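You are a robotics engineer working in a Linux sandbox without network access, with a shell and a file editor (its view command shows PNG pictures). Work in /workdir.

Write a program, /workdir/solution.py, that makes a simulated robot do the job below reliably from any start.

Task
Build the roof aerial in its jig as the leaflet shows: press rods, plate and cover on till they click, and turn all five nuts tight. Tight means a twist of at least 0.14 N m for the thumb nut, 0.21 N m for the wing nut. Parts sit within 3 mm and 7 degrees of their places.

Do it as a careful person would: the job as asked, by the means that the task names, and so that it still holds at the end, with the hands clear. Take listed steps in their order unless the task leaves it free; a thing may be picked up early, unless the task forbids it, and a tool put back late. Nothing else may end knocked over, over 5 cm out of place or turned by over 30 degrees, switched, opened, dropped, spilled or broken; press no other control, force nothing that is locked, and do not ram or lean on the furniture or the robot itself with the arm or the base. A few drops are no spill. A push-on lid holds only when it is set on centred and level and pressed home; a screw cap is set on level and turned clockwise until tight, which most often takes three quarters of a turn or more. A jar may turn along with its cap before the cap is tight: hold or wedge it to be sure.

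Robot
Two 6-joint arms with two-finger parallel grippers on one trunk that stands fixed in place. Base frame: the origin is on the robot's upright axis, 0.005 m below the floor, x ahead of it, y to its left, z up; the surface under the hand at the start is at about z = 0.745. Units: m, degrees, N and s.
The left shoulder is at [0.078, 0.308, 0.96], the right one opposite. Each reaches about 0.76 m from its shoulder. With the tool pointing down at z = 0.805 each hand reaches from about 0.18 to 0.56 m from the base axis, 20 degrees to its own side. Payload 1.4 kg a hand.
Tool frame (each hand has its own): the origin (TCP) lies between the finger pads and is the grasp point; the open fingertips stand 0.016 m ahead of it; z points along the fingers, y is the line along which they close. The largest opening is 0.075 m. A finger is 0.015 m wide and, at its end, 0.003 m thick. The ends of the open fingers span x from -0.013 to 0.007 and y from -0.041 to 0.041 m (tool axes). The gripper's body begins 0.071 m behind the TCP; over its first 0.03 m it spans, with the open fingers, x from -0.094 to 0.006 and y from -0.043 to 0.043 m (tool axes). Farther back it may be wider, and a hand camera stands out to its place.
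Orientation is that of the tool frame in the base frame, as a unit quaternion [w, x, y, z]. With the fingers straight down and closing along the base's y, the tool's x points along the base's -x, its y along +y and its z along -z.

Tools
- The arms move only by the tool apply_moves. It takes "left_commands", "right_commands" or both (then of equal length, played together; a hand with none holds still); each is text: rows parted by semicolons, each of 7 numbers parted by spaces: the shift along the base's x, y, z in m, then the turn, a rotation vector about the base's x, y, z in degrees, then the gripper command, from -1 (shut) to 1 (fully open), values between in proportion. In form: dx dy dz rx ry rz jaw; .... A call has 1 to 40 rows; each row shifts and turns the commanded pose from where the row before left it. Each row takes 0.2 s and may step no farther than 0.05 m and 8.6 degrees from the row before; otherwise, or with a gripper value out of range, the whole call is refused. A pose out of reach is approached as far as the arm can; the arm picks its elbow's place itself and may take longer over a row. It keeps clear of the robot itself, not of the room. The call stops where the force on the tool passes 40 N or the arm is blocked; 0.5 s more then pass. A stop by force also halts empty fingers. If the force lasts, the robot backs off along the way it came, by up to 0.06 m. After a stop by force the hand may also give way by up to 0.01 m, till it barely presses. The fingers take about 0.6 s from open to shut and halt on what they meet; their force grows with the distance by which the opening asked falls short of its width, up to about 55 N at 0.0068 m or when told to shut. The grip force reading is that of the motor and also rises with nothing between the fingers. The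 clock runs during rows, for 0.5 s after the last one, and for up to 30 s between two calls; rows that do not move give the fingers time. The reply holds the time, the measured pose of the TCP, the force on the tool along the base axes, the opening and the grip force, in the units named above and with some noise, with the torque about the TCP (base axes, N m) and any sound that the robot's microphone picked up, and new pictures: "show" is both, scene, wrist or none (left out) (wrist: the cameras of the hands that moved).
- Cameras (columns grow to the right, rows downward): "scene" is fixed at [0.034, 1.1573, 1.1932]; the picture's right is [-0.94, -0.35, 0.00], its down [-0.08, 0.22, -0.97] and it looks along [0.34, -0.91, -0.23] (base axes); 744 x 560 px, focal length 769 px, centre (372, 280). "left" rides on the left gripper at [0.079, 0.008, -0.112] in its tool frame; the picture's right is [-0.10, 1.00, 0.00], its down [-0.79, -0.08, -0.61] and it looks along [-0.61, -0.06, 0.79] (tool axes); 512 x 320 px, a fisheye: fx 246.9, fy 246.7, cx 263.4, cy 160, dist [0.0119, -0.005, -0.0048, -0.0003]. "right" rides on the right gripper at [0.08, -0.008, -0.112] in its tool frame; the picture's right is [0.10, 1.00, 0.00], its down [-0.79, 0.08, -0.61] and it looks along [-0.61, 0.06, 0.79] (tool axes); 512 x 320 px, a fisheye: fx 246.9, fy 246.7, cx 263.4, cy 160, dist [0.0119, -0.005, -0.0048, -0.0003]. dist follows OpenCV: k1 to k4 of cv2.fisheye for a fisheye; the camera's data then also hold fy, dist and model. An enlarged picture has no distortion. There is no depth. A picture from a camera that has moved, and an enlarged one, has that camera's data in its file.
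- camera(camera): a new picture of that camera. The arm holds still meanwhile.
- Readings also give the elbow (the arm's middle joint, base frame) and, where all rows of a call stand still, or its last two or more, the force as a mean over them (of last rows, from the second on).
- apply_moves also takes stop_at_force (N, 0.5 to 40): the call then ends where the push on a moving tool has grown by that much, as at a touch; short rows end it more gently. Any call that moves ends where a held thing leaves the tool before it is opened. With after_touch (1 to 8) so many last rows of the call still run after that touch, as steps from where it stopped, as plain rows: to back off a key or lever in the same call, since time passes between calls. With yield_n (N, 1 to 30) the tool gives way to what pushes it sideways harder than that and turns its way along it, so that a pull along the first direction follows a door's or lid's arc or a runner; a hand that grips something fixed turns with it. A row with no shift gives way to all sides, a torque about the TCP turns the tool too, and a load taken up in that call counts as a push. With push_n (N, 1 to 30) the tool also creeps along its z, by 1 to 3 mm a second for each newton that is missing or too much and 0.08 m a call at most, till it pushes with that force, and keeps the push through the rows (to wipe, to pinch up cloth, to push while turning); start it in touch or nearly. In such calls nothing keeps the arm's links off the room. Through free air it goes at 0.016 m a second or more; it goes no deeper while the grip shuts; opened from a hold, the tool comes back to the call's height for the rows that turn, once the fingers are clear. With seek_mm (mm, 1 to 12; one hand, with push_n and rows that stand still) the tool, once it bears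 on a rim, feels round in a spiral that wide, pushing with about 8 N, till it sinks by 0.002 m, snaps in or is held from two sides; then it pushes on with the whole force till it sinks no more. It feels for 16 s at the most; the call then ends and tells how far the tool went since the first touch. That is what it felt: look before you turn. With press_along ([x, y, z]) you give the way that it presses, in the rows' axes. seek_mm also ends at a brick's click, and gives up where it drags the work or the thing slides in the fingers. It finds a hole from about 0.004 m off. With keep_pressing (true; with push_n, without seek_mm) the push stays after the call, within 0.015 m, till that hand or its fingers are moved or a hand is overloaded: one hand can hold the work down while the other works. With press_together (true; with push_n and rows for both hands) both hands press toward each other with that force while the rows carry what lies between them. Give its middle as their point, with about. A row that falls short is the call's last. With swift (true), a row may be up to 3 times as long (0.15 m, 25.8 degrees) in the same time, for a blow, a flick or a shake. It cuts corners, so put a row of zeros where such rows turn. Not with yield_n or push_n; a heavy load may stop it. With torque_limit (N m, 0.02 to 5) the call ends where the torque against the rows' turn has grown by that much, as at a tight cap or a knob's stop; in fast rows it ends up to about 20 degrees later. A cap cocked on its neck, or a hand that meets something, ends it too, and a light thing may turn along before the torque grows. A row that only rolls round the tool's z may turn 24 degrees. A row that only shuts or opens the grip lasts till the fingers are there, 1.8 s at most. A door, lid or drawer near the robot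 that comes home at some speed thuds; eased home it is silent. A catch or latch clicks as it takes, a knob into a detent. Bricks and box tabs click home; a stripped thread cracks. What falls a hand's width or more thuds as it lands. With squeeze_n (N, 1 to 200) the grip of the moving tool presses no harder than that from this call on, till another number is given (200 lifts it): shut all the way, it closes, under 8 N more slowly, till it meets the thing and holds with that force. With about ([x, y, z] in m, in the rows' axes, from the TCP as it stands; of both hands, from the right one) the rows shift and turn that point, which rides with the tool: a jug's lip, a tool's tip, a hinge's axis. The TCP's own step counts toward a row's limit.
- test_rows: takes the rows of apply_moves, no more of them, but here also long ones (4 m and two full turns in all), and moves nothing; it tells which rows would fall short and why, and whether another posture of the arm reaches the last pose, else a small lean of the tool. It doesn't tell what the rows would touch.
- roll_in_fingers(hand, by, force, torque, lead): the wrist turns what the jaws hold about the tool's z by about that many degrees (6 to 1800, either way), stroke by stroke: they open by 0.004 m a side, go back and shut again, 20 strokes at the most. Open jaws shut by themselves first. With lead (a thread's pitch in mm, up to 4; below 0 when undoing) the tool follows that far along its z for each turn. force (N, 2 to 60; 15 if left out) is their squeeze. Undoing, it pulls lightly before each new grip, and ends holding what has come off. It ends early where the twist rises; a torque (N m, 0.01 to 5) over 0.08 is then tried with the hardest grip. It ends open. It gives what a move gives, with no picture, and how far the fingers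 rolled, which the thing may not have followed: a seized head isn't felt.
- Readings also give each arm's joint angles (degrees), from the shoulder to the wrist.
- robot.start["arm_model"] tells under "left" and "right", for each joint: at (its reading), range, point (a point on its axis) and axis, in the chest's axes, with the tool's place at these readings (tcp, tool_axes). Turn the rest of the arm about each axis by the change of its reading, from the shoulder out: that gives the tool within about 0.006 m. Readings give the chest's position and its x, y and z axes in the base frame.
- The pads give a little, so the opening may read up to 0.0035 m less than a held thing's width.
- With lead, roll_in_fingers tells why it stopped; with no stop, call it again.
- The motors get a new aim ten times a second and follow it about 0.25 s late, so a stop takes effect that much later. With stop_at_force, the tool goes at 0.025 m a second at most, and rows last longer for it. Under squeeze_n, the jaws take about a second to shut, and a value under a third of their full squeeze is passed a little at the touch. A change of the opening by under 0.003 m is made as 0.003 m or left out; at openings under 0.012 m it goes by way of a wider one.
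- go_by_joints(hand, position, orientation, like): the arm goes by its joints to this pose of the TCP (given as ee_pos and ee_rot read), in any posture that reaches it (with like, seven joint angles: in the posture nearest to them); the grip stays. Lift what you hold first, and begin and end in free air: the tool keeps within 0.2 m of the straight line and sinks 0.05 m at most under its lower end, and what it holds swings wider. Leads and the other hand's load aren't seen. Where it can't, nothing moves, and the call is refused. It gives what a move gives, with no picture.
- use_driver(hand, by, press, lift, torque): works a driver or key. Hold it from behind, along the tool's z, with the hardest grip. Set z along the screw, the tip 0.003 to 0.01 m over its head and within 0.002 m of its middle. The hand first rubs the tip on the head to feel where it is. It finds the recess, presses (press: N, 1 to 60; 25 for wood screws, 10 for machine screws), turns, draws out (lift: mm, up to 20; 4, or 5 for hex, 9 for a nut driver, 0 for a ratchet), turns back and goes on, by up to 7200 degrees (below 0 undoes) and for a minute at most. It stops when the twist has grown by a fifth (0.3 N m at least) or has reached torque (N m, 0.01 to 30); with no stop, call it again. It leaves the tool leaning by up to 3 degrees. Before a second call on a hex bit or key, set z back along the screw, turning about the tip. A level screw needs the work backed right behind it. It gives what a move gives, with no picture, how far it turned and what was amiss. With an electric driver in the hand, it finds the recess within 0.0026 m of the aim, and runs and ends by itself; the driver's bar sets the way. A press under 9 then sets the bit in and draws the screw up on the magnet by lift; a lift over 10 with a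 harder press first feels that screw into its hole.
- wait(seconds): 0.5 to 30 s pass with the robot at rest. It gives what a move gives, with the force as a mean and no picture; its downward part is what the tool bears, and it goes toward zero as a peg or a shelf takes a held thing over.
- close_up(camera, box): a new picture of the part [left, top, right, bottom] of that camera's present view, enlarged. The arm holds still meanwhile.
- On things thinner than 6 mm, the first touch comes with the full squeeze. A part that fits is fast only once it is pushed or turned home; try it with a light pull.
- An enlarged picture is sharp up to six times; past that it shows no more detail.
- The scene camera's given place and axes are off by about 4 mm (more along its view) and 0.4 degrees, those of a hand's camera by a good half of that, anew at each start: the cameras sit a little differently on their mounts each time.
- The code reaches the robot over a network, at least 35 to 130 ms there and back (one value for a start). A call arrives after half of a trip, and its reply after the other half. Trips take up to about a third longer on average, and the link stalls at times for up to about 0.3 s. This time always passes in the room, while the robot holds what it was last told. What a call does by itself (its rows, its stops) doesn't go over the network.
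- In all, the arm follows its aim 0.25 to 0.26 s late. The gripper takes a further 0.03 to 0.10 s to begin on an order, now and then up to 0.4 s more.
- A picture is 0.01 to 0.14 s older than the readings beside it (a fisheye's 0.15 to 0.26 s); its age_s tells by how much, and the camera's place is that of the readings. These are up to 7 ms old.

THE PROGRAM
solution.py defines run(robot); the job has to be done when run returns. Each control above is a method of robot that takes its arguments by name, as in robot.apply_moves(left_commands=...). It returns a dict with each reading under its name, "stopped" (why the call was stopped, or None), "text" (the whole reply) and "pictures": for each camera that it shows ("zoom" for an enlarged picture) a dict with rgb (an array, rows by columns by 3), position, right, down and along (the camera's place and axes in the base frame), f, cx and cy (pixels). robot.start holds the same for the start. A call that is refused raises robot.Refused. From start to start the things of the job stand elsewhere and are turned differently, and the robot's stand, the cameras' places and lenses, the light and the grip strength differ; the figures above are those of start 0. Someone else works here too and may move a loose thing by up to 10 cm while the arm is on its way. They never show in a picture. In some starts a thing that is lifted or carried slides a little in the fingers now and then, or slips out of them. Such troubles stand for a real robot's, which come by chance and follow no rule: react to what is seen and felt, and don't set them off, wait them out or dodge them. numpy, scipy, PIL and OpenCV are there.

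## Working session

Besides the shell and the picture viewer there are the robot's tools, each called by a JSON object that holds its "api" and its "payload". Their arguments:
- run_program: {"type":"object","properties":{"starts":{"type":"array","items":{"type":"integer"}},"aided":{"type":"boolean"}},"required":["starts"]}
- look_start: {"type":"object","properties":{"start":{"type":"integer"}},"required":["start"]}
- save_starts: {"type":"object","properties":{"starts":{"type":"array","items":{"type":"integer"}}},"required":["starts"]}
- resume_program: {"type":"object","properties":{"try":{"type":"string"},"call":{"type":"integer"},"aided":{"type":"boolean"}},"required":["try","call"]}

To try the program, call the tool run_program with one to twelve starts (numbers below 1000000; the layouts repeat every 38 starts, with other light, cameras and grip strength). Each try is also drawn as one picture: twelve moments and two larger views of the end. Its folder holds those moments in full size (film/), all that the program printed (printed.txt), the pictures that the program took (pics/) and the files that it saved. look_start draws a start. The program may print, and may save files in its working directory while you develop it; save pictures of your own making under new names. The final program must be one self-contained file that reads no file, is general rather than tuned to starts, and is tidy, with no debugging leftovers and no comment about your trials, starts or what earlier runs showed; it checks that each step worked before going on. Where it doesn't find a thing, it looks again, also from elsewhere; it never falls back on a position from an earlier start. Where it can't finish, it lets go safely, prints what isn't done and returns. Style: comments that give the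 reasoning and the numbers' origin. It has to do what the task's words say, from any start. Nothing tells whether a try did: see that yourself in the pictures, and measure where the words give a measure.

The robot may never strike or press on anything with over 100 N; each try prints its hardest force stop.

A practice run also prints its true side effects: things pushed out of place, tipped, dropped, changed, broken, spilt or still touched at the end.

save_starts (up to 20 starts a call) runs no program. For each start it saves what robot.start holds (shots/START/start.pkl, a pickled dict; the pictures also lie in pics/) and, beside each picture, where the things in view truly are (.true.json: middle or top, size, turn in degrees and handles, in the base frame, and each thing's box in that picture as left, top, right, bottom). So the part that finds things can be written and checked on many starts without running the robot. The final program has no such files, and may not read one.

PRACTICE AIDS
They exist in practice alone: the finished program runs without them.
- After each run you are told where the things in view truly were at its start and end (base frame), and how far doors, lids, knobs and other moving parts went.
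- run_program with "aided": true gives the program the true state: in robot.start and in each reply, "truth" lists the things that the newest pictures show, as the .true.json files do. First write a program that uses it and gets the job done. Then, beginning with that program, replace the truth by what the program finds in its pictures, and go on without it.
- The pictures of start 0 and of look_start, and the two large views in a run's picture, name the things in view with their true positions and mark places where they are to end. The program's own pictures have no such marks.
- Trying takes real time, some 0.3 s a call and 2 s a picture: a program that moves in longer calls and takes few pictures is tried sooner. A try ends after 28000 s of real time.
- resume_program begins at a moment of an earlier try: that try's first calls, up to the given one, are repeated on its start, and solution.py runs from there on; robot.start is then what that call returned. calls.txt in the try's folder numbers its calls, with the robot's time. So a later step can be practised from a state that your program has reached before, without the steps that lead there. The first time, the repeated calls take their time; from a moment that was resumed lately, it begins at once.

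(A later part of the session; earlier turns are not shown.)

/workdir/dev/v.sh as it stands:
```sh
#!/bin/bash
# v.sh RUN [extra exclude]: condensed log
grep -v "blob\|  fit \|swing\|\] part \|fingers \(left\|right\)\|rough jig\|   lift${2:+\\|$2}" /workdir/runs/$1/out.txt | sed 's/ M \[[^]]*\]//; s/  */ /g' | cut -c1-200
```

```bash
cd /workdir/dev; cat src/50_arm.py; cat src/85_build.py
```

```text
# ----------------------------------------------------------------------------
# The arms
# ----------------------------------------------------------------------------

# Each joint's place on the link before it and its axis, from robot.start["arm_model"].
LINKS = [((0, 0, 0), Z), ((20, 0, 0), Y), ((0, 0, 264), Y),
         ((-60, 0, 245), Y), ((0, 0, 74), -X), ((0, 0, 0), -Z)]
WRIST_TO_TCP = np.array([44, 0, 166.3])
# The joints' ranges less a little; the elbow is straight at 13.8 degrees.
LOWEST = np.array([-140, -85, 17, -87, -87, -117])
HIGHEST = np.array([140, 115, 160, 87, 87, 117])
# N m for each degree by which a joint is kept from its aim, from pressing on the mat.
STIFFNESS = np.array([80, 80, 80, 10, 10, 10]) * RAD
# The play by which a link trails its motor, and the links' masses (link, kg, place);
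# both from fitting the camera's true poses to the readings.
BACKLASH = np.array([0.155, 0.05, 0.05, 0.05, 0.05, 0.05])
MASSES = [(1, 1.3, (0, 0, 130)), (2, 0.9, (-50, 0, 120)), (3, 0.45, (0, 0, 55)),
          (4, 0.36, (0, 0, 0)), (5, 0.7, (0, 0, 70))]
# A joint's miss that isn't worth a move, as each move comes with noise of its own.
NEAR_ENOUGH = np.array([0.04, 0.04, 0.04, 0.1, 0.12, 0.2])
# What that fit leaves unexplained at the tool.
SLACK = about(0.4, 0.08)

WIDEST = 75
FINGERTIP = 16


def finger_piece(*sections):
    return Solid([(x, y, z) for z, back, thick in sections for x in (back, 6.5) for y in (0, thick)])


# The finger on the tool's +y side when shut: a blade that grows to a wide root.
FINGER = Shape([finger_piece((16, -5, 2.4), (0, -18, 5), (-12, -29, 7)),
                finger_piece((-12, -29, 7), (-42, -61, 16.5), (-55, -75, 20.5), (-68, -75, 20.5)),
                finger_piece((-42, -61, 16.5), (-53, -94.5, 20), (-68, -94.5, 20))], spacing=8)
# The gripper's body, the wrist, the camera's stalk and the camera.
PALM = Shape([box((-94.5, 6.5), 43, (-88, -63)), tube((-44, 0, -88), (-44, 0, -195), 31),
              box((-20, 80), 13, (-129, -115)), box((71, 105), 22, (-139, -105))], spacing=8)


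def links(q):
    """The poses of the six links and of the tool, from the shoulder."""
    poses = [np.eye(4)]
    for (place, axis), a in zip(LINKS, q):
        poses.append(poses[-1] @ shift(*place) @ turn(axis * a))
    return poses[1:] + [poses[-1] @ shift(*WRIST_TO_TCP)]


def jacobian(q):
    """The tool's nudge, in its own axes, for one degree of each joint."""
    *poses, tool = links(q)
    return np.array([carry(inv(tool) @ T)[:, 3:] @ axis for T, (_, axis) in zip(poses, LINKS)]).T


def gravity(q):
    """The torque (N m) that the arm's weight puts on each joint."""
    poses = np.array(links(q)[:6])
    axes = np.einsum("nij,nj->ni", poses[:, :3, :3], [axis for _, axis in LINKS])
    torque = np.zeros(6)
    for k, kg, place in MASSES:
        lever = (at(poses[k], place) - poses[:, :3, 3]) / 1000
        torque[:k + 1] += 9.8 * kg * (lever[:, 0] * axes[:, 1] - lever[:, 1] * axes[:, 0])[:k + 1]
    return torque


def joint_angles(T):
    """The angles for one or many tool poses; out of reach, the elbow comes out straight."""
    R = T[..., :3, :3]
    wrist = T[..., :3, 3] - R @ WRIST_TO_TCP
    q0 = np.arctan2(wrist[..., 1], wrist[..., 0])
    c, s = np.cos(q0)[..., None], np.sin(q0)[..., None]
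    out, side = c * R[..., 0, :] + s * R[..., 1, :], c * R[..., 1, :] - s * R[..., 0, :]
    q4 = np.arcsin(side[..., 2].clip(-1, 1))
    q5 = np.arctan2(-side[..., 0], side[..., 1])
    pitch = (np.arctan2(out[..., 2], R[..., 2, 2]) + 1) % (2 * np.pi) - 1
    r = np.hypot(wrist[..., 0], wrist[..., 1]) - 20 - 74 * np.sin(pitch)
    z = wrist[..., 2] - 74 * np.cos(pitch)
    upper, fore = 264, np.hypot(245, 60)
    bend = np.arccos(((r * r + z * z - upper ** 2 - fore ** 2) / (2 * upper * fore)).clip(-1, 1))
    q1 = np.arctan2(r, z) - np.arctan2(fore * np.sin(bend), upper + fore * np.cos(bend))
    q2 = bend + np.arctan2(60, 245)
    return np.stack([q0, q1, q2, pitch - q1 - q2, q4, q5], -1) / RAD


def rotation_of(columns):
    u, _, vt = np.linalg.svd(np.array(columns).T)
    T = np.eye(4)
    T[:3, :3] = u @ vt
    return T


def eased(count):
    """Fractions of a way, closer together at both ends so that the soft arm doesn't swing."""
    steps = np.minimum(np.minimum(np.arange(count) + 1, count - np.arange(count) - 0.3), 2)
    return np.cumsum(steps) / steps.sum()


class Arm:
    """One arm: where its tool truly is, and moves to true poses in the world."""

    def __init__(self, robot, side, belief, jig, heard):
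        self.robot, self.side, self.jig, self.heard = robot, side, jig, heard
        self.sign = s = 1 if side == "left" else -1
        self.shoulder = shift(60, 300 * s, 960)
        # The camera's given pose on the tool, to more digits than the data sheet has.
        place = (80.44, 8.36, -111.5) if s > 0 else (78.65, -8.27, -112.97)
        self.given_mount = shift(*place) @ rotation_of(
            [(-0.0975 * s, 0.9952, 0), (-0.7871, -0.0771 * s, -0.612), (-0.6091, -0.0597 * s, 0.7909)])
        # The readings are off by how the arm is bolted on, by each joint's zero and
        # by how far its gears give under load (degrees for each N m).
        self.root = Unknown(belief, self.shoulder, about(4, 0.7))
        self.zero = Unknown(belief, np.zeros(6), [0.8, 0.8, 0.8, 2.5, 2.5, 2.5])
        self.give = Unknown(belief, np.array([0, 0.06, 0.06, 0.65, 0.65, 0]), [0, 0.03, 0.03, 0.3, 0.3, 0])
        self.mount = Unknown(belief, self.given_mount, about(2, 0.3))
        self.slack = Unknown(belief, np.eye(4), SLACK)
        self.aside = np.array([35 * s, 0, 88, 80, 0, 0])  # a posture out of the other arm's way
        self.mat = TEAL
        self.held = None
        self.opening = WIDEST
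        self.play = np.zeros(6)  # how far each link trails its motor
        self.trim = np.zeros((2, 6))  # what has been learnt of each joint's droop and friction
        self.motors = None
        self.read(robot.start)
        self.goal = self.q
        self.aim = self.shoulder @ links(self.q)[-1]
        self.adrift = False

    def read(self, reply):
        w, x, y, z = reply[self.side + "_ee_rot"]
        T = shift(*np.multiply(reply[self.side + "_ee_pos"], 1000))
        T[:3, :3] = Rotation.from_quat([x, y, z, w]).as_matrix()
        self.motors = joint_angles(inv(self.shoulder) @ T)
        self.gap = reply[self.side + "_finger_gap"] * 1000
        self.reply = reply

    @property
    def q(self):
        return self.motors - self.play

    def sag(self, q):
        return self.zero.value + self.give.value * gravity(q)

    def stand(self):
        return inv(self.jig.value) @ self.root.value

    def tool(self):
        true = self.q + self.sag(self.q)
        by_joint = self.zero.J + gravity(self.q)[:, None] * self.give.J
        reach = Estimate(links(true)[-1], jacobian(true) @ by_joint)
        return self.jig.estimate().inverse() @ self.root.estimate() @ reach @ self.slack.estimate()

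    def camera(self):
        return self.tool() @ self.mount.estimate()

    def pose(self, q=None):
        q = self.q if q is None else q
        return self.stand() @ links(q + self.sag(q))[-1] @ self.slack.value

    def rough_angles(self, T):
        return joint_angles(inv(self.stand()) @ T) - self.zero.value

    def angles(self, T):
        true = joint_angles(inv(self.stand()) @ T @ inv(self.slack.value))
        return true - self.sag(true - self.zero.value)

    def send(self, aims, **options):
        """Plays one row for each set of joint angles; tells whether all of them ran."""
        rows = []
        for q in aims:
            T = self.aim if q is None else self.shoulder @ links(q.clip(LOWEST, HIGHEST))[-1]
            step, spin = (T[:3, 3] - self.aim[:3, 3]) / 1000, rotvec(T @ inv(self.aim))
            parts = int(max(norm(step) / 0.049, norm(spin) / 8.5) / (3 if options.get("swift") else 1)) + 1
            row = [*step / parts, *spin / parts, 2 * self.opening / WIDEST - 1]
            rows += [" ".join(f"{v:.6f}" for v in row)] * parts
            self.aim = T
        for first in range(0, len(rows), 40):
            commands = {self.side + "_commands": ";".join(rows[first:first + 40])}
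            if not self.take(self.robot.apply_moves(**commands, **options)):
                return False
        return True

    def listen(self, reply):
        self.heard += re.findall(r"\w+", " ".join(re.findall(r"heard:(.*)", reply["text"])))
        return reply

    def take(self, reply):
        before = links(self.q)[-1]
        self.read(reply)
        moved = as_six(inv(before) @ links(self.q)[-1])
        self.slack.fade(0.98 * np.exp(-norm(moved[:3]) / 150 - norm(moved[3:]) / 40), SLACK)
        self.listen(reply)
        if reply["stopped"] or "out of reach" in reply["text"]:
            # The commanded pose is now known only roughly.
            self.goal, self.aim, self.adrift = self.q, self.shoulder @ links(self.q)[-1], True
            return False
        return True

    def follow(self, goals, load=None, touching=False, **options):
        """Goes through joint angles, aiming ahead by what friction holds back.

        load is a force and torque (N, N m, tool axes) for each goal, to bear on whatever is touched.
        """
        aims, q, motors, play = [], self.q, self.motors, self.play
        for k, goal in enumerate(goals):
            # A joint that is near enough gets an aim in the middle of its dead band, and so rests.
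            way = np.sign(goal - q) * (abs(goal - q) > NEAR_ENOUGH)
            if k:
                motors, play = q + play, play
            q = np.where(way, goal, q)
            # The dead bands, from the readings at rest; they grow with the load.
            band = np.array([0.25, 0.27, 0.27, 0.33, 0.37, 0.45]) + 0.065 * abs(gravity(goal)) + self.trim[1]
            lead = np.where(way, BACKLASH * way, play)
            aims.append(q + lead + band * way + self.trim[0])
            if k < len(goals) - 1:
                play = lead
            if load is not None:
                aims[-1] += (load[k] / about(1000 * RAD, 1)) @ jacobian(goal) * (1 / STIFFNESS + self.give.value)
        self.goal = goals[-1]
        first = self.motors  #dev
        done = self.send(aims, **options)
        self.play = (play + self.motors - motors).clip(-BACKLASH, BACKLASH)
        DEV.log.append((self.side, len(goals), first, aims[-1], self.motors, q + lead, way, band, self.trim.copy(), touching or load is not None))  #dev
        if done and not touching and load is None:
            miss = (q + lead - self.motors).clip(-1, 1) * abs(way)
            self.trim += [0.25 * miss, 0.04 * miss * way]
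        return done

    def glide(self, *poses, pace=12, **options):
        """Goes in straight lines through poses, by about pace mm a row."""
        goals, start = [], self.pose()
        for T in poses:
            way = as_six(inv(start) @ T)
            count = max(norm(way[:3]) / pace, norm(way[3:]) / 7)
            goals += [self.angles(start @ nudge(way * t)) for t in eased(int(count * 1.3) + 1)]
            start = T
        # The last row is doubled, so that the arm is at rest for the next picture.
        return self.follow(goals + goals[-1:], **options)

    def bear_down(self, poses, forces, point, **options):
        """Goes through poses, a row each, pressing down with so many newtons at a point of the tool."""
        pushes = [-force * T[2, :3] for T, force in zip(poses, forces)]
        load = [np.r_[push, np.cross(point / 1000, push)] for push in pushes]
        return self.follow([self.angles(T) for T in poses], load, **options)

    def swing(self, *stops):
        """Goes quickly through free air, by way of joint angles."""
        goals, start = [], self.q
        for stop in stops:
            way = jacobian((start + stop) / 2) @ (stop - start)
            count = max(norm(way[:3]) / 42, norm(way[3:]) / 18, abs(stop - start)[:5].max() / 8)
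            goals += [start + (stop - start) * t for t in eased(int(count + 2.2))]
            start = stop
        return self.follow(goals, swift=True)

    def settle(self, T, sideways, upright, points=(Z * FINGERTIP,), tries=6):
        """Closes in on a pose till these points of the tool miss it by no more than so many mm."""
        for _ in range(tries):
            miss = at(self.pose(), points) - at(T, points)
            if norm(miss[:, :2], axis=1).max() < sideways and abs(miss[:, 2].mean()) < upright:
                break
            self.glide(T)
        DEV.say("   settle", _, (at(self.pose(), points) - at(T, points)).ravel())  #dev

    def regain(self):
        """Sets the commanded pose outright after a call that was cut short; in free air only."""
        if self.adrift:
            x, y, z, w = Rotation.from_matrix(self.aim[:3, :3]).as_quat()
            try:
                self.adrift = not self.take(self.robot.go_by_joints(
                    hand=self.side, position=list(self.aim[:3, 3] / 1000), orientation=[w, x, y, z],
                    like=self.reply[self.side + "_joint angles"]))
            except self.robot.Refused:
                pass

    def jaws(self, opening, **options):
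        self.opening = float(np.clip(opening, 0, WIDEST))
        self.send([None], **options)

    def snap(self, frame=None):
        """A picture from the hand camera, enlarged to a frame if one is given."""
        if frame is None:
            reply = self.robot.camera(camera=self.side)
        else:
            reply = self.robot.close_up(camera=self.side, box=[int(v) for v in frame])
        data = self.listen(reply)["pictures"][self.side if frame is None else "zoom"]
        # The camera's data hold the tool's reading to one more digit than a move's reply.
        given = shift(*np.multiply(data["position"], 1000)) @ rotation_of(
            [data["right"], data["down"], data["along"]])
        self.motors = joint_angles(inv(self.shoulder) @ given @ inv(self.given_mount))
        return Picture(data)

    def hides(self, points, margin=2.5):
        """Which points, in the camera's axes, lie behind the gripper."""
        points, eye = at(self.mount.value, points), self.mount.value[:3, 3]
        hidden = PALM.hides(points, eye, margin, 1)
        for s in SIDES:
            mirror, apart = np.array([1, s, 1]), Y * self.gap / 2
            hidden |= FINGER.hides(points * mirror - apart, eye * mirror - apart, margin)
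        return hidden



# ----------------------------------------------------------------------------
# Fitting the parts
# ----------------------------------------------------------------------------

# Where to aim after a part has caught on its stud's top: the same again, then round about.
RETRIES = [0 * X] * 3 + [level(a) * (0.8 + a / 1500) for a in range(0, 1200, 137)]


class Builder(Handler):
    def sight_seat(self, arm, thing, seat):
        """Measures the aerial and the part in the same picture, so that the arm's errors drop out."""
        points = np.r_[at(thing.pose(), thing.shape.corners), [seat[:3, 3] + Y * 55 * s for s in SIDES]]
        picture = self.close_up(arm, points)
        near = [t for t in self.parts if t.fitted and t is not thing and abs(t.middle() - seat[:3, 3])[1] < 60]
        for landmark in [self.jig] + sorted(near, key=lambda t: abs(t.shape.radius - 50))[:2]:
            self.measure(arm, picture, landmark)
        return self.measure(arm, picture, thing)

    def insert(self, thing, seat, entry, depth):
        """Brings the held part over its seat, and down past its entry by depth."""
        arm = thing.holder

        def tool(offset):
            return shift(*offset) @ seat @ inv(thing.place.value)

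        def height():
            return (thing.pose() - seat)[2, 3]

        def sight():
            if not self.sight_seat(arm, thing, seat):
                self.check_hold(thing)

        def sink(offset, heights):
            arm.bear_down([tool(offset + Z * h) for h in [*heights, heights[-1]]],
                          [0] * len(heights) + [1.5], thing.place.value[:3, 3])
            DEV.rel("sink %.0f" % heights[-1], thing, seat)  #dev

        self.travel(arm, tool(Z * (entry + 16)))
        sight()
        for offset in RETRIES:
            arm.glide(tool(offset + Z * (entry + 4)))
            sight()
            DEV.rel("seen", thing, seat)  #dev
            arm.settle(tool(offset + Z * (entry + 2.5)), 0.45, 1.3, [thing.place.value[:3, 3]], tries=5)
            # Short rows, as the joints break loose one after another and a long one would swerve.
            sink(offset, entry + np.array([1.7, 0.9, 0.1, -0.8, -2, -3.5, -5]))
            if height() < entry - 2.8:
                if depth > 5:
                    sink(offset, np.linspace(entry - 5, entry - depth, int(depth / 4) + 1)[1:])
                return
            arm.glide(shift(0, 0, 9) @ arm.pose(), touching=True)
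        raise Mishap("it doesn't go on")

    def misfit(self, thing, seat):
        """How far (mm, degrees) a part is from its seat; a nut or washer may be turned anyhow."""
        P = thing.pose()
        turned = (angle(P[:3, 2], Z) if thing.kind.is_round
                  else min(norm(rotvec(inv(S) @ P)) for S in thing.kind.alike(seat)))
        return norm(thing.middle() - at(seat, thing.shape.middle)), turned

    def withdraw(self, arm, thing, seat):
        """Takes the hand off a part on the aerial, and measures how that sits."""
        if thing.holder:
            self.let_go(thing)
        self.lift(arm, self.cloud())
        thing.place.loosen(thing.level_spread([0.7, 0.7, 3, 2, 2, 2]))
        if not self.sight_seat(arm, thing, seat):
            self.find_again(arm, thing)
        DEV.rel("end", thing, seat)  #dev

    def latched(self):
        return [sound for sound in self.heard if sound in ("snap", "click", "pop")][-1:] in (["snap"], ["click"])

    def press(self, thing):
        """Presses on the middle of a part with the shut fingers, harder and harder till it clicks."""
        top = at(thing.pose(), Z * thing.shape.boxes[0, 1, 2])
        cloud, options = self.cloud(), []
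        cloud = cloud[(cloud[:, 2] > top[2] + 3) | (norm(cloud - top, axis=1) > 25)]
        # The hand leans a little, so that it is known which corner of the fingertips bears.
        for arm, yaw, lean in itertools.product(self.arms, range(0, 360, 15), (-30, -18, -8, 8, 18, 30)):
            corner = np.array([6.5 if lean < 0 else -5, 0, FINGERTIP])
            T = shift(*top) @ turn(Z * yaw) @ turn(Y * (180 + lean)) @ shift(*-corner)
            options.append((self.reach_cost(arm, T) + self.reach_cost(arm, shift(0, 0, 30) @ T)
                            + (lean / 40) ** 2, arm, T, corner))
        for cost, arm, T, corner in sorted(options, key=lambda option: option[0]):
            if np.isfinite(cost) and min(self.clearance(T, 0, cloud), self.elbow_room(arm, T, arm.rough_angles(T))) > 3:
                break
        else:
            raise GiveUp("no finger reaches it")
        arm.opening = 0
        self.travel(arm, shift(0, 0, 16) @ T)
        self.sight_seat(arm, thing, thing.pose())
        arm.glide(shift(0, 0, 5) @ T)
        arm.settle(shift(0, 0, 5) @ T, 1.2, 3, [corner], tries=3)
        arm.glide(T, touching=True)
        arm.bear_down([shift(0, 0, -2) @ T] * 2, [2, 4], corner)
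        T = arm.pose()
        # Push fits take up to about 25 N; a call stops by itself at 40 N.
        for force in range(10, 38, 3):
            if not arm.bear_down([T], [force], corner) or self.latched():
                break
        DEV.say("   pressed", force, self.heard, at(arm.pose(), corner) - top, arm.reply[arm.side + "_wrist_force"])  #dev
        if not arm.adrift:
            arm.bear_down([T] * 3, [force * 0.6, force * 0.3, 0], corner)
        arm.glide(shift(0, 0, 10) @ T, touching=True)
        return arm
```

{"api": "resume_program", "payload": {"try": "020_start10", "call": 167, "aided": true}}

```text
start 10: the program ran to its end; ended at 413 s after 125 calls; force stops 0; side effects: none; picture: runs/030_start10/film.png
truly, at the start (base frame, m): dipole loop middle [0.436, -0.426, 0.775], turned -87.0 degrees; balun board middle [0.535, 0.163, 0.776], turned 3.0 degrees; reflector grid middle [0.44, -0.505, 0.817], turned 93.0 degrees; nylon washer middle [0.344, -0.244, 0.771], turned -87.0 degrees; mast saddle middle [0.636, -0.374, 0.766], turned -107.0 degrees; mast strap middle [0.57, -0.291, 0.778], turned -87.0 degrees; short director rod middle [0.305, 0.325, 0.772], turned -87.0 degrees; short director rod middle [0.479, 0.26, 0.772], turned -87.0 degrees; medium director rod middle [0.309, 0.249, 0.772], turned -87.0 degrees; medium director rod middle [0.477, 0.298, 0.772], turned -87.0 degrees; medium director rod middle [0.254, 0.413, 0.758], turned 66.0 degrees; long director rod middle [0.307, 0.287, 0.772], turned -87.0 degrees; long director rod middle [0.457, 0.419, 0.761], turned 93.0 degrees; terminal plate middle [0.29, 0.13, 0.776], turned 51.0 degrees; thumb nut middle [0.356, -0.072, 0.767], turned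 95.0 degrees; thumb nut middle [0.318, -0.086, 0.767], turned -138.0 degrees
truly, at the end (base frame, m): dipole loop middle [0.417, -0.111, 0.815], turned -87.0 degrees; balun board middle [0.417, -0.09, 0.821], turned -86.0 degrees; reflector grid middle [0.44, -0.505, 0.817], turned 93.0 degrees; nylon washer middle [0.344, -0.244, 0.771], turned -87.0 degrees; mast saddle middle [0.636, -0.374, 0.766], turned -107.0 degrees; mast strap middle [0.57, -0.291, 0.778], turned -87.0 degrees; short director rod middle [0.305, 0.325, 0.772], turned -87.0 degrees; short director rod middle [0.479, 0.26, 0.772], turned -87.0 degrees; medium director rod middle [0.309, 0.249, 0.772], turned -87.0 degrees; medium director rod middle [0.477, 0.298, 0.772], turned -87.0 degrees; medium director rod middle [0.254, 0.413, 0.758], turned 66.0 degrees; long director rod middle [0.307, 0.287, 0.772], turned -87.0 degrees; long director rod middle [0.457, 0.42, 0.761], turned 93.0 degrees; terminal plate middle [0.416, -0.089, 0.811], turned 94.0 degrees; thumb nut middle [0.356, -0.072, 0.767], turned 95.0 degrees; thumb nut middle [0.438, -0.088, 0.823], turned -144.0 degrees
```

```bash
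cd /workdir/dev; ./v.sh 030_start10 "settle 0"
```

```text
[171 232s w15] seen [-1.7 -0.6 16.7 -0.4 -0.5 -0.3] F [1.8, 0.9, 0.5] gap 20.5
[174 235s w19] settle 3 [ 0.4 -0.2 0.5]
[175 237s w29] sink 6 [ 1.9 0.3 10.8 -0. -0.5 0.1] F [0.6, 0.9, 3.0] gap 20.5
[178 239s w37] seen [ 0.1 1. 13.8 -0.1 -0.1 0. ] F [-0.1, -0.4, -1.5] gap 20.5
[183 244s w51] settle 4 [-1.3 -0.4 -1. ]
[184 247s w61] sink 6 [-0.6 -0.8 5.5 -0. -0.1 -0. ] F [-0.2, 0.1, 0.9] gap 20.5
[186 249s w66] 502
[186 249s w66] stroke right -310 230 22.4 0.0
[188 250s w69] nut [ 0.1 -0.4 5.5 -0.3 -0. 30.5]
[189 253s w70] down [-0.3 0.3 -0.2] [1.1, 0.5, 0.7]
[191 258s w107] twist 230.0 229.66 [-0.1 0.6 -2. ] [0.1, 1.3, 1.8] [-0.07, -0.03, 0.06] 20.2
[193 261s w119] stroke right -310 230 22.4 0.0
[195 264s w122] nut [ 0.3 -0.3 5.1 -0.4 0.4 160. ]
[196 266s w123] settle 1 [0.6 0.5 1.5]
[197 267s w124] down [-0.9 -0.8 -0.1] [-1.1, -0.5, -1.1]
[199 272s w158] twist 230.0 229.81 [-0.5 1.3 -2.9] [2.9, 1.0, 2.9] [-0.02, 0.02, 0.07] 20.3
[201 274s w164] stroke right -310 230 22.4 0.0
[203 278s w167] nut [ 0.4 -0.2 4.8 -0.2 -0.5 -69.5]
[204 280s w169] down [-0.6 -0.6 0. ] [-1.6, -0.7, -0.2]
[206 286s w214] twist 230.0 229.74 [ 0.1 -0.2 -2.2] [2.5, 0.0, 3.6] [0.02, -0.03, 0.04] 20.3
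[208 288s w219] stroke right -310 230 22.4 0.0
[210 292s w222] nut [ 0.5 -0.3 4.5 -0.6 -0.1 60.1]
[211 294s w223] down [-0.4 0.3 0.8] [1.7, -0.5, 0.0]
[213 299s w255] twist 230.0 229.54 [ 0.2 0.9 -2.7] [2.2, 1.0, 3.3] [-0.05, 0.02, 0.03] 20.3
[215 302s w260] stroke right -310 230 22.4 0.0
[217 305s w263] nut [ 0.6 -0.2 4.1 0.6 -0.6 -171.2]
[218 307s w265] down [-0.8 -1.2 0.6] [-0.5, 0.3, -0.2]
[220 313s w299] twist 230.0 230.0 [ 0. 0.3 -3. ] [2.6, 0.8, 2.2] [-0.06, -0.03, 0.08] 20.3
[222 315s w303] stroke right -310 230 22.4 0.0
[224 318s w306] nut [ 0.6 -0.2 3.7 -0.2 -0.5 -42.6]
[225 320s w307] down [-0.1 -0.1 0.7] [-0.6, 0.1, 0.5]
[227 325s w336] twist 230.0 229.78 [-0.2 0.8 -2.3] [2.9, 2.6, 1.7] [0.01, 0.05, 0.07] 20.3
[229 327s w340] stroke right -310 230 22.4 0.0
[231 331s w343] nut [ 0.6 -0.2 3.3 -0.7 -0.1 86. ]
[232 332s w344] settle 1 [-0.6 -0.2 -0.2]
[233 333s w345] down [0.1 0.2 1.7] [-0.6, -0.2, -1.3]
[235 339s w379] twist 230.0 229.82 [-0.2 -1.8 -1.8] [1.7, 1.0, 2.2] [0.07, -0.03, 0.08] 20.3
[237 341s w383] stroke right -310 230 22.4 0.0
[239 345s w386] nut [ 0.7 -0.2 2.9 0.6 -0.7 -143.9]
[240 346s w387] settle 1 [-0.8 -1.2 1.6]
[241 348s w388] down [-0.4 0.1 0.7] [0.5, -0.3, 0.0]
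[243 353s w421] twist 230.0 229.86 [-0.7 1.2 -1.7] [1.3, 1.3, 3.4] [-0.04, 0.05, 0.04] 20.2
[245 355s w426] stroke right -310 230 22.4 0.0
[247 359s w429] nut [ 0.8 -0.2 2.5 -0.4 -0.7 -13.5]
[248 360s w430] settle 1 [-0. -0.2 1.9]
[249 362s w431] down [1.4 0.6 0.9] [-0.9, 0.2, 0.8]
[251 367s w470] twist 230.0 229.67 [-0.1 0.3 -2.2] [0.4, -0.3, 2.9] [-0.01, 0.03, 0.03] 20.3
[253 370s w486] stroke right -310 230 22.4 0.0
[255 373s w489] nut [ 0.9 -0.2 2. -1. -0. 117.7]
[256 375s w490] settle 1 [-1.2 -0.3 1. ]
[257 376s w491] down [-0.8 0.8 2.1] [-0.8, -0.8, -0.5]
[259 381s w521] twist 230.0 229.25 [-0.7 -0.9 -2.4] [2.2, 1.2, 1.9] [-0.02, -0.02, 0.06] 20.9
[261 383s w533] stroke right -310 230 22.4 0.0
[263 387s w537] nut [ 0.9 -0.2 1.2 0.4 -0.9 -109.6]
[264 389s w538] down [1.3 0.9 2. ] [0.3, -1.2, -0.5]
[266 391s w546] !! apply_moves ['stopped in row 2 (right hand): the torque grew by the amount asked; the commanded pose is now the measured one']
[266 391s w546] twist 230.0 4.75 [ 1.3 -1.2 -0.7] [1.5, 2.5, 2.0] [0.05, -0.04, -0.13] 20.9
[271 396s w551] nut [ 0.9 -0.2 1.5 0.5 -0.9 -114.9]
[272 397s w552] down [0.5 0.4 1.2] [0.4, -0.4, -0.1]
[274 399s w558] twist 4.0 3.56 [-0.9 0.5 0.3] [-0.9, -0.9, 2.4] [-0.01, 0.01, 0.14] 20.5
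[275 400s w561] twist 4.5 4.07 [-0.4 0.2 -0.2] [-1.4, -0.8, 2.6] [-0.03, -0.02, 0.08] 20.5
[276 401s w565] twist 5.0 4.73 [-0.2 0. -0.2] [-1.3, -0.7, 1.8] [-0.01, 0.0, -0.01] 20.3
[277 401s w568] twist 5.5 5.05 [-0.4 0.8 -0.2] [-2.3, -1.2, 1.5] [-0.02, 0.02, 0.05] 20.0
[278 402s w572] twist 6.0 5.27 [-0.3 0.2 -0.1] [-2.7, -1.5, 2.4] [0.03, 0.0, 0.13] 19.8
[279 403s w576] twist 6.5 5.59 [-0.1 0.2 -0.2] [-2.9, -2.7, 1.6] [-0.01, 0.01, 0.19] 19.6
[280 404s w579] twist 7.0 5.95 [ 0.1 -0.1 -0.2] [-2.9, -1.9, 2.1] [-0.03, 0.02, 0.19] 19.6
[281 404s w583] twist 7.5 5.89 [ 0.2 0.1 -0.2] [-2.9, -2.5, 2.2] [0.0, 0.02, 0.26] 19.6
[282 405s w587] twist 8.0 6.27 [ 0. 0. -0.2] [-4.4, -2.3, 3.5] [0.05, -0.09, 0.36] 19.6
[283 406s w591] twist 8.5 6.16 [0.3 0.3 0.2] [0.9, -0.1, 4.8] [-0.06, 0.01, 0.34] 19.6
[284 407s w594] twist 9.0 6.24 [-0.2 -0.1 -0.3] [-3.4, -1.8, 2.1] [0.02, 0.0, 0.38] 19.6
[285 408s w598] twist 9.5 6.59 [-0. 0.4 0. ] [-1.1, -2.6, 2.9] [-0.02, -0.01, 0.41] 19.8
[286 408s w601] twist 10.0 6.53 [-0.6 0.2 0.1] [-3.8, -4.2, 0.7] [0.0, -0.03, 0.54] 20.0
[287 409s w605] twist 10.5 7.18 [ 0.2 0. -0.3] [-4.0, -3.5, 1.9] [0.02, -0.04, 0.5] 20.2
[288 410s w609] twist 11.0 8.57 [ 0.8 0.6 -0.1] [-0.3, -0.5, 3.0] [-0.04, -0.03, 0.37] 20.5
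[289 411s w614] twist 11.5 10.41 [ 0.7 0.4 -0.7] [-0.6, -1.0, 3.8] [0.0, 0.08, 0.16] 20.3
[292 413s w618] end [ 1. -0.6 0.8 -0.2 0.1 145.7]
```

```bash
cd /workdir/runs/030_start10; ls; ls pics | tail -5; tail -5 printed.txt | cut -c1-600; tail -30 calls.txt | cut -c1-260; cat ../../dev/devtools.py
```

```text
calls.txt
f0169_001_jig.jpg
f0169_002_plate.jpg
f0169_003_balun.jpg
f0169_004_thumbnut.jpg
f0171_005_jig.jpg
f0171_006_plate.jpg
f0171_007_balun.jpg
f0171_008_thumbnut.jpg
f0178_009_jig.jpg
f0178_010_plate.jpg
f0178_011_balun.jpg
f0178_012_thumbnut.jpg
f0188_013_jig.jpg
f0188_014_plate.jpg
f0188_015_balun.jpg
f0188_016_thumbnut.jpg
f0195_017_jig.jpg
f0195_018_plate.jpg
f0195_019_balun.jpg
f0195_020_thumbnut.jpg
f0203_021_jig.jpg
f0203_022_plate.jpg
f0203_023_balun.jpg
f0203_024_thumbnut.jpg
f0210_025_jig.jpg
f0210_026_plate.jpg
f0210_027_balun.jpg
f0210_028_thumbnut.jpg
f0217_029_jig.jpg
f0217_030_plate.jpg
f0217_031_balun.jpg
f0217_032_thumbnut.jpg
f0224_033_jig.jpg
f0224_034_plate.jpg
f0224_035_balun.jpg
f0224_036_thumbnut.jpg
f0231_037_jig.jpg
f0231_038_plate.jpg
f0231_039_balun.jpg
f0231_040_thumbnut.jpg
f0239_041_jig.jpg
f0239_042_plate.jpg
f0239_043_balun.jpg
f0239_044_thumbnut.jpg
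f0247_045_jig.jpg
f0247_046_plate.jpg
f0247_047_balun.jpg
f0247_048_thumbnut.jpg
f0255_049_jig.jpg
f0255_050_plate.jpg
f0255_051_balun.jpg
f0255_052_thumbnut.jpg
f0263_053_jig.jpg
f0263_054_plate.jpg
f0263_055_balun.jpg
f0263_056_thumbnut.jpg
f0271_057_jig.jpg
f0271_058_plate.jpg
f0271_059_balun.jpg
f0271_060_thumbnut.jpg
f0292_061_jig.jpg
f0292_062_plate.jpg
f0292_063_balun.jpg
f0292_064_thumbnut.jpg
film
film.png
out.txt
pics
printed.txt
solution.py
state_e_268.pkl
301_zoom.png
310_zoom.json
310_zoom.png
332_zoom.json
332_zoom.png
263 387.3 s close_up
264 389.1 s apply_moves
265 390.5 s apply_moves
266 391.4 s apply_moves
267 392.4 s apply_moves
268 393.8 s apply_moves
269 394.6 s go_by_joints
270 395.6 s apply_moves
271 395.6 s close_up
272 397.4 s apply_moves
273 398.3 s apply_moves
274 399.1 s apply_moves
275 399.9 s apply_moves
276 400.6 s apply_moves
277 401.4 s apply_moves
278 402.2 s apply_moves
279 403.0 s apply_moves
280 403.7 s apply_moves
281 404.5 s apply_moves
282 405.3 s apply_moves
283 406.1 s apply_moves
284 406.9 s apply_moves
285 407.7 s apply_moves
286 408.5 s apply_moves
287 409.3 s apply_moves
288 410.1 s apply_moves
289 411.1 s apply_moves
290 412.0 s apply_moves
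291 413.4 s apply_moves
292 413.5 s close_up
# appended to development builds only
import os,sys,time,pickle
np.set_printoptions(suppress=True,linewidth=200,precision=1)
class DEV:
    out=sys.stdout; log=[]; n=0; calls=0; t=0; t0=time.time(); draw=True; dir='.'
    @staticmethod
    def say(*a): print('[%d %.0fs w%.0f]'%(DEV.calls,DEV.t,time.time()-DEV.t0),*[round(float(x),2) if isinstance(x,(float,np.floating)) else x for x in a],file=DEV.out,flush=True)
    @staticmethod
    def show(fit,tag):
        DEV.n+=1
        if not DEV.draw: return
        im=np.ascontiguousarray(fit.picture.rgb[...,::-1]).astype(np.uint8)
        for T,c in((fit.guess,(0,160,255)),(fit.T,(255,0,255))):
            f=copy.copy(fit); f.T=T
            for u in np.round(fit.picture.pixels(at(T,f.edges()[0]))).astype(int)[::2 if c[0]==0 else 1]: im[u[1]:u[1]+2,u[0]:u[0]+2]=c
        cv2.imwrite(DEV.dir+'/f%04d_%03d_%s.jpg'%(DEV.calls,DEV.n,tag.replace(' ','')),im)
    @staticmethod
    def fit(bench,arm,thing,fit,guess,surprise):
        DEV.show(fit,thing.kind.name)
        W=thing.pose(); c=shift(*(thing.shape.middle if thing is not bench.jig else (0,arm.pose()[1,3],46))); d=as_six(inv(guess.T@c)@fit.T@c)
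        DEV.say('  fit',DEV.n,arm.side[0],thing.kind.name,'held' if thing.holder else '','sc',fit.score,'len',round(fit.length),'d',W[:3,:3]@d[:3],W[:3,:3]@d[3:],'sur',surprise)
    @staticmethod
    def plan(p,cost,m):
        if not m: return DEV.say('plan',p.thing.kind.name,'NONE',as_six(p.thing.pose()))
        P=p.thing.pose()
        DEV.say('plan',p.thing.kind.name,cost,m.arm.side,'final' if m.final else 'via',P[:3,3],'->',m.target[:3,3],'up %.0f %.0f'%(angle(P[:3,2],Z),angle(m.target[:3,2],Z)),'w',m.grip.width,'tip',at(m.grip.T,Z*16),'lean %.0f %.0f'%(angle((P@m.grip.T)[:3,2],-Z),angle((m.target@m.grip.T)[:3,2],-Z)))
    @staticmethod
    def blob(middle,radius,kind,fits,fit):
        if fit: DEV.show(fit,'B%02d'%(fit.score*100)+fit.kind.name)
        DEV.say(' blob',DEV.n,middle[:2].round(),round(radius),kind and kind.name,[(f.kind.name,round(float(f.score),2),round(f.length),*(f.note if f is fit else())) for f in sorted(filter(None,fits),key=lambda f:-f.score)[:3]])
    @staticmethod
    def masks(rgb,masks,clear):
        if not DEV.draw or os.path.exists('m%04d.jpg'%DEV.calls): return
        o=np.zeros(rgb.shape,np.uint8)+60
        for (k,m),c in list(zip(masks,[(0,0,255),(0,255,255),(255,0,0),(255,255,255)]))[::-1]: o[m]=c
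        o[~clear]//=4; cv2.imwrite('m%04d.jpg'%DEV.calls,np.vstack([rgb[...,::-1].astype(np.uint8),o]))
    @staticmethod
    def check(b):
        tr=list(truth_poses(b.kinds,b.robot.seen.values(),b.stand.value)) if b.robot.seen else []
        for t in b.parts:
            DEV.say('part',t.kind.name,t.known and (t.middle(),'z0 %.1f tilt %.0f yaw %.0f'%(at(t.pose(),t.shape.corners)[:,2].min(),angle(t.pose()[:3,2],Z),bearing(t.pose()[:3,1]))))
    @staticmethod
    def save(b,tag):
        S=dict(L=vars(b.fisheye),P=b.belief.P,U=[u.value for u in b.belief.unknowns],rests=b.rests,
            A=[{k:v for k,v in vars(a).items() if isinstance(v,(np.ndarray,float,int,bool))} for a in b.arms],
            T=[({k:v for k,v in vars(t).items() if k not in('kind','shape','place','holder')},t.holder and t.holder.side) for t in b.parts],
            B={k:v for k,v in vars(b).items() if isinstance(v,(np.ndarray,float,int,bool))},done=[b.parts.index(t) for t in getattr(b,'done',[])])
        pickle.dump(S,open('state_%s_%d.pkl'%(tag,DEV.calls),'wb'))
    @staticmethod
    def load(b,f):
        S=pickle.load(open(f,'rb')); b.belief.P[:]=S['P']; vars(b.fisheye).update(S.get('L',{})); vars(b).update(S['B']); b.done=[b.parts[k] for k in S['done']]
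        for u,v in zip(b.belief.unknowns,S['U']): u.value=v
        for a,d in zip(b.arms,S['A']): vars(a).update(d)
        for t,(d,h) in zip(b.parts,S['T']):
            vars(t).update(d)
            if h: t.holder=b.arms[h=='right']; t.holder.held=t
        DEV.calls=int(f[:-4].split('_')[-1])
class Spy:
    def __init__(s,r): s.r=r; s.start=r.start; s.Refused=r.Refused; s.log=[]; s.seen={}; s.truth=r.start.get('truth',[]); s.fix()
    def fix(s):
        if 'scene' not in s.start.get('pictures',{}):
            f='/workdir/shots/%s/start.pkl'%os.getcwd().split('start')[-1]
            old=pickle.load(open(f if os.path.exists(f) else '/workdir/shots/0/start.pkl','rb'))
            s.start={**old,**s.start,'pictures':old['pictures']}
    def __getattr__(s,n):
        def f(**k):
            r=getattr(s.r,n)(**k); DEV.calls+=1; DEV.t=r.get('time_s',DEV.t); s.truth=r.get('truth',s.truth)
            odd=[l for l in r['text'].split('\n') if not re.match(r'(left|right)(_| joints)|chest|time_s',l)] if n not in('camera','close_up') else []
            if odd: DEV.say('  !!',n,odd)
            return r
        return f
def truth_jig(truth):
    g=lambda n:[t for t in truth if t['name']==n][0]
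    bal,dip=g('balun board'),g('dipole loop'); d=np.subtract(bal['centre'],dip['centre'])
    J=turn(Z*(bearing(d)-bearing([136,582.6]))); J[:3,3]=np.multiply(dip['centre'],1000)-at(J,[0,-342.6,0]); J[2,3]=bal['foot_top_z'][0]*1000-10
    return J
NAMES={'short director rod':'short rod','medium director rod':'medium rod','long director rod':'long rod','terminal plate':'plate','terminal cover':'cover','dipole loop':'dipole','balun board':'balun','thumb nut':'thumb nut','reflector grid':'reflector','nylon washer':'washer','mast saddle':'saddle','mast strap':'strap','wing nut':'wing nut'}
def truth_poses(kinds,truth,J):
    for t in truth:
        if t['name'] in NAMES:
            k=kinds[NAMES[t['name']]]
            yield k,inv(J)@shift(*np.multiply(t['centre'],1000))@turn(Z*t['yaw'])@turn(Y*t['tilt'])@shift(*-k.shape.middle)
def _rel(s,t,seat,a=None):
    a=a or t.holder; r=as_six(inv(shift(*seat[:3,3]))@t.pose()@inv(seat)@shift(*seat[:3,3]))
    DEV.say('    ',s,r,*(('F',a.reply[a.side+'_wrist_force'],'M',a.reply[a.side+'_ft_torque'],'gap',a.gap) if a else ()))
DEV.rel=_rel
```

```bash
cd /workdir/dev; cat src/25_parts.py; cat src/55_kinds.py
```

```text
# ----------------------------------------------------------------------------
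# The kit. Sizes are measured from close pictures of the parts. A part's origin
# is the middle of its underside. The world's axes are the jig's: x across the
# boom and away from the robot, y along it to the left, z up from the mat.
# ----------------------------------------------------------------------------

SIDES = (-1, 1)
BOOM_TOP = 46
ROD_HOLES = [279.6 - 38 * k for k in range(7)]
PLATE_HOLE = -4.1
SHORT_STUD = -142.1
LONG_STUDS = (-194.1, -262.1)
MAT = np.array([175, 468])  # the mat reaches at least this far from the jig's middle
TEAL = np.array([0.48, 0.04])  # its chroma in white light
OFF_MAT = 0.25  # half the way from that to grey

# The leaflet's steps. seat is the part's place, entry how far above that it first
# meets a stud or the boom, and finish what makes it fast.
Step = namedtuple("Step", "kind seat entry finish")


def step(kind, x, y, height, yaw, entry, finish=None):
    return Step(kind, shift(x, y, BOOM_TOP + height) @ turn(Z * yaw), entry, finish)


STEPS = [
    *(step(size + " rod", 0, y, -12, 90, 12, "press")
      for size, y in zip(["short"] * 2 + ["medium"] * 3 + ["long"] * 2, ROD_HOLES)),
    step("plate", 0, PLATE_HOLE, -12, 90, 12, "press"),
    step("dipole", 0, PLATE_HOLE - 23.5, 5, -90, 17),
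    step("balun", 0, PLATE_HOLE, 8, 90, 14),
    *(step("thumb nut", x, PLATE_HOLE, 11, 0, 11, "screw") for x in (21, -21)),
    step("cover", 0, PLATE_HOLE, 5, 90, 22, "press"),
    step("reflector", 0, SHORT_STUD + 22.2, -11.5, -90, 19),
    step("washer", 0, SHORT_STUD, 4, 0, 15),
    step("wing nut", 0, SHORT_STUD, 8, 0, 11, "screw"),
    step("saddle", 0, np.mean(LONG_STUDS), 0, 90, 28),
    step("strap", 0, np.mean(LONG_STUDS), 14, 90, 14),
    *(step("wing nut", 0, y, 17, 0, 11, "screw") for y in LONG_STUDS),
]


def stud(x, y, bottom, top, radius):
    return [tube((x, y, bottom), (x, y, top - 1), radius, weight=0.5),
            tube((x, y, top - 1), (x, y, top), radius, radius - 0.8, weight=0.7)]


def jig_shape():
    top = BOOM_TOP
    solids = [box(9, (-277.7, 288.6), (top - 1, top)), box(9, (-277.7, 288.6), (28, top - 1), weight=0.15),
              box(9, (-57.2, -43.2), (top, top + 5), bevel=0.5),
              *stud(0, SHORT_STUD, top, top + 19, 3)]
    for y in LONG_STUDS:
        solids += stud(0, y, top, top + 28, 3)
    for cap in ((-281.7, -277.7), (288.6, 292.6)):
        solids.append(box(9, cap, (28, top + 0.3), bevel=0.5))
    # The boom has half a millimetre of play in the wooden stops and cradles.
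    for stop in ((-293, -282), (293.3, 304.3)):
        solids.append(box(16, stop, (0, 40), bevel=0.3, weight=0.3))
    for y in (222.4, -142.2):
        solids.append(box(9.5, (y - 7, y + 7), (0, 28), weight=0.3))
        solids += [box((9.5 * s, 24 * s), (y - 7, y + 7), (0, 42), bevel=0.3, weight=0.3) for s in SIDES]
    return Shape(solids, [hole((0, y, top), 3) for y in ROD_HOLES + [PLATE_HOLE]], spacing=2)


def rod_shape(half):
    solids = [box(8, 13.8, (12, 26), bevel=1), tube((0, 0, 6), (0, 0, 12), 2.5, weight=0.3),
              tube((0, 8 - half, 19.5), (0, half - 8, 19.5), 4, weight=0.15)]
    for s in SIDES:
        solids += [box(8, (9.3 * s, 13.8 * s), (0, 12), bevel=0.5),
                   tube((0, (half - 7.7) * s, 19.5), (0, half * s, 19.5), 4.2, bevel=0.5)]
    return Shape(solids)


def plate_shape():
    solids = [box(25, 46, (12, 17), bevel=0.7)]
    for s in SIDES:
        solids += [box((18.8 * s, 21.2 * s), 42, (17, 22.4), bevel=0.7, weight=0.4),
                   box(20, (9.3 * s, 13.8 * s), (0, 12), weight=0),
                   *stud(0, 21 * s, 17, 34, 2.5)]
    return Shape(solids)


def dipole_shape():
    solids = [tube((23, -103, 6.5), (23, 103, 6.5), 3.5, weight=0.2)]
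    for s in SIDES:
        bend = [(23.2 * np.cos(a), (103 + 23.2 * np.sin(a)) * s, 6.5) for a in np.linspace(0, np.pi, 7)]
        path = bend + [(-23.5, 38 * s, 6.5)]
        solids += [tube(a, b, 3.5, weight=0.2) for a, b in zip(path, path[1:])]
        solids.append(box((-31.7, -15.3), (12 * s, 40 * s), (0, 3)))
    return Shape(solids, [hole((-23.5, 21 * s, 3), 3) for s in SIDES])


def balun_shape():
    return Shape([box(12, 31, (0, 3)), box(8, 5.7, (3, 14), bevel=2, weight=0.3)],
                 [hole((0, 21 * s, 3), 3) for s in SIDES])


def thumb_nut_shape():
    return Shape([tube((0, 0, 7), (0, 0, 16), 11.2, bevel=0.7), tube((0, 0, 0), (0, 0, 7), 7.4)],
                 [hole((0, 0, 16), 2.5)], spacing=1)


def cover_shape():
    return Shape([box(25, 46, (0, 30), bevel=0.7)])


def reflector_shape():
    solids = [box((-34.3, 35.8), 13.9, (11.5, 15.3)), box((-28.3, -16.3), 8.5, (15.3, 111.5), bevel=0.7)]
    solids += [box((-34.3, -4.1), (9.3 * s, 13.9 * s), (0, 11.5), weight=0.3) for s in SIDES]
    solids += [tube((-22.4, -135, z), (-22.4, 135, z), 2.5, weight=0.3) for z in (36.4, 70.5, 104.6)]
    return Shape(solids, [hole((22.2, 0, 15.3), 3.6)])


def washer_shape():
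    return Shape([tube((0, 0, 0), (0, 0, 4), 11.6)], [hole((0, 0, 4), 3.3)], spacing=1)


def wing_nut_shape():
    wing = [(5, 0.7), (16.3, 9.3), (16.3, 19), (11, 19), (5, 8.3)]
    solids = [Solid([(x * s, y, z) for x, z in wing for y in (-1.5, 1.5)]) for s in SIDES]
    return Shape(solids + [tube((0, 0, 0), (0, 0, 9.3), 6.7)],
                 [hole((0, 0, 9.3), 3.1, weight=1), hole((0, 0, 0), 3.1, axis=-Z, weight=1)], spacing=1)


def mirrored_profile(points):
    return [Solid([(x * s, y, z) for x, z in points for y in (-12, 12)]) for s in SIDES]


def saddle_shape():
    return Shape(mirrored_profile([(0, 0), (0, 3.5), (14, 13.7), (46, 13.7), (46, 0)]),
                 [hole((34 * s, 0, 13.7), 3.5) for s in SIDES])


def strap_shape():
    return Shape(mirrored_profile([(0, 14.5), (0, 17.5), (15.2, 3), (15.2, 0)])
                 + mirrored_profile([(15.2, 0), (15.2, 3), (46, 3), (46, 0)]),
                 [hole((34 * s, 0, 3), 3.5) for s in SIDES])


# ----------------------------------------------------------------------------
# The kinds of part: how each can lie, and how it can be gripped
# ----------------------------------------------------------------------------

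# The parts' colours, as their chroma less the mat's.
RED, YELLOW, BLUE, GREY = (-1.25, -0.05), (-0.5, -0.7), (-0.12, 0.45), None


def has_colour(tint, colour):
    return (unit(tint) @ unit(np.array(colour)) > 0.9) & (norm(tint, axis=-1) > 0.55 * norm(colour))


Grip = namedtuple("Grip", "T width cost fits")


def pinches(centre, across, depths, width, rolls=(0,), pitches=range(-180, 180, 10), cost=0.0, fits=35):
    """Grips that close along across, the fingertips some depth beyond centre.

    They are pitched about the closing line and rolled out of it. Those within
    fits degrees of upright may also put the part in its place.
    """
    centre, across = np.array(centre, float), unit(np.array(across, float))
    side = unit(np.cross(Z, across)) if abs(across[2]) < 0.999 else Y
    for s, depth, roll, pitch in itertools.product(SIDES, depths, rolls, pitches):
        T = shift(*centre) @ rotation_of([s * side, s * across, np.cross(side, across)])
        T = T @ turn(Y * pitch) @ turn(X * roll) @ shift(0, 0, depth - FINGERTIP)
        awkward = cost + abs(roll) / 30 + 0.3 * depths.index(depth)
        yield Grip(T, width, awkward, angle(T[:3, 2], -Z) < fits)


def by_corner(grip):
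    """The grip shifted so that a leaning blade bears near its lowest corner."""
    return grip._replace(T=grip.T @ shift(np.clip(15 * grip.T[2, 0], -5, 3.5)))


class Kind:
    """rests are the turns from upright in which it can lie; order is its symmetry about z.

    Set down leaning about topple by up to that vector's length, it still comes to stand.
    """

    def __init__(self, name, shape, colour, order, grips, rests=(), topple=None, propped=False, twists=()):
        self.name, self.shape, self.colour, self.order, self.propped = name, shape, colour, order, propped
        self.is_rod, self.is_round = name.endswith("rod"), name.endswith(("nut", "washer"))
        self.rests = [self.grounded(turn(r)) for r in [0 * Z, *rests]]
        # Those that look different, each with its symmetry about the vertical.
        self.postures = [(rest, order if abs(rest[2, 2]) > 0.99 else 1)
                         for rest in {rest[2, 2].round(2): rest for rest in self.rests}.values()]
        self.leanings = [] if topple is None else [self.grounded(turn(topple * s)) for s in SIDES]
        self.grips = [g for g in map(self.closed, itertools.chain(*grips)) if g]
        self.twists = list(itertools.chain(*twists))

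    def grounded(self, T):
        return shift(0, 0, -at(T, self.shape.corners)[:, 2].min()) @ T

    def closed(self, grip):
        """The grip centred on what lies between the blades, unless more than was meant does."""
        points = at(inv(grip.T), self.shape.cloud)
        between = points[FINGER.distance(points * [1, 0, 1] + Y) < 0, 1]
        between = between[abs(between) < grip.width / 2 + 16]
        if len(between) and abs(np.ptp(between) - grip.width) < 3.5 and PALM.distance(points).min() > 5:
            return grip._replace(T=grip.T @ shift(0, (between.min() + between.max()) / 2, 0),
                                 width=np.ptp(between))

    def alike(self, T):
        return [T @ turn(Z * a) for a in range(0, 360, 360 // self.order)]


def level(degrees):
    return np.array([np.cos(degrees * RAD), np.sin(degrees * RAD), 0])


def rod_kind(name, half, colour):
    grips = [pinches((0, 0, 20), X, (5.5, 4), 16),
             pinches((0, 0, 6), Y, (3.5, 1.5), 27.6, cost=0.2, fits=0)]
    for y, a in itertools.product((-26, 26, 17 - half, half - 17), range(0, 360, 10)):
        grips.append(pinches((0, y, 19.5), level(a)[[0, 2, 1]], (4.5,), 8, cost=abs(y) / 100, fits=0,
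                             pitches=np.arange(-45, 46, 15) + 180 * (a >= 180)))
    return Kind(name, rod_shape(half), colour, 2, grips, [Y * 90, Y * -90, Y * 180], Y * 12)


def make_kinds():
    rolls = (0, -8, 8, -16, 16, -24, 24)
    leans = (-40, -30, -20, -15, -10, -5, 0, 5, 15, 30)
    kinds = [
        rod_kind("short rod", 60, RED), rod_kind("medium rod", 68, YELLOW), rod_kind("long rod", 76, BLUE),
        Kind("plate", plate_shape(), GREY, 2, [pinches((0, 0, 17), X, (4, 2), 50)]),
        Kind("dipole", dipole_shape(), GREY, 1,
             [pinches((x, y * s, 6.5), X, (6,), width) for s in SIDES for x, y, width in ((23, 24, 7), (0, 56, 53.5))],
             propped=True),
        Kind("balun", balun_shape(), GREY, 2,
             [pinches((0, 0, 9), X, (4.5,), 16), pinches((0, 0, 9), Y, (4.5, 2), 11.4)], propped=True),
        Kind("thumb nut", thumb_nut_shape(), YELLOW, 24,
             [pinches((0, 0, 11.5), level(a), (3,), 22.4) for a in range(0, 180, 30)],
             twists=[map(by_corner, pinches((0, 0, 12), X, (0,), 22.4, pitches=leans))]),
        Kind("cover", cover_shape(), GREY, 2, [pinches((0, 0, 20), X, (8,), 50, rolls[:5])]),
        Kind("reflector", reflector_shape(), GREY, 1,
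             [pinches((-22.3, 0, 95), X, (10,), 12), pinches((4, 0, 13.4), Y, (4,), 27.8)], propped=True),
        Kind("washer", washer_shape(), GREY, 24,
             [pinches((0, 0, 2), level(a), (3, 1.2), 23.2) for a in range(0, 180, 30)], propped=True),
        Kind("wing nut", wing_nut_shape(), GREY, 2,
             [pinches((0, 0, 14), X, (4, 2), 32.6), pinches((0, 0, 6), Y, (3.5,), 13.4)],
             [X * 88, X * -88], X * 20,
             twists=[pinches((0, 0, 14), X, (3,), 32.6, pitches=leans),
                     pinches((0, 0, 7), Y, (3,), 13.4, pitches=leans, cost=0.3)]),
        Kind("saddle", saddle_shape(), GREY, 2,
             [pinches((x, 0, 8), Y, (5, 2), 24, rolls) for x in (-16, 16)]),
        Kind("strap", strap_shape(), YELLOW, 2,
             [pinches((x, 0, z), Y, (7, 5), 24, rolls) for x, z in ((0, 12), (-18, 2), (18, 2))],
             propped=True),
    ]
    return {kind.name: kind for kind in kinds}
```

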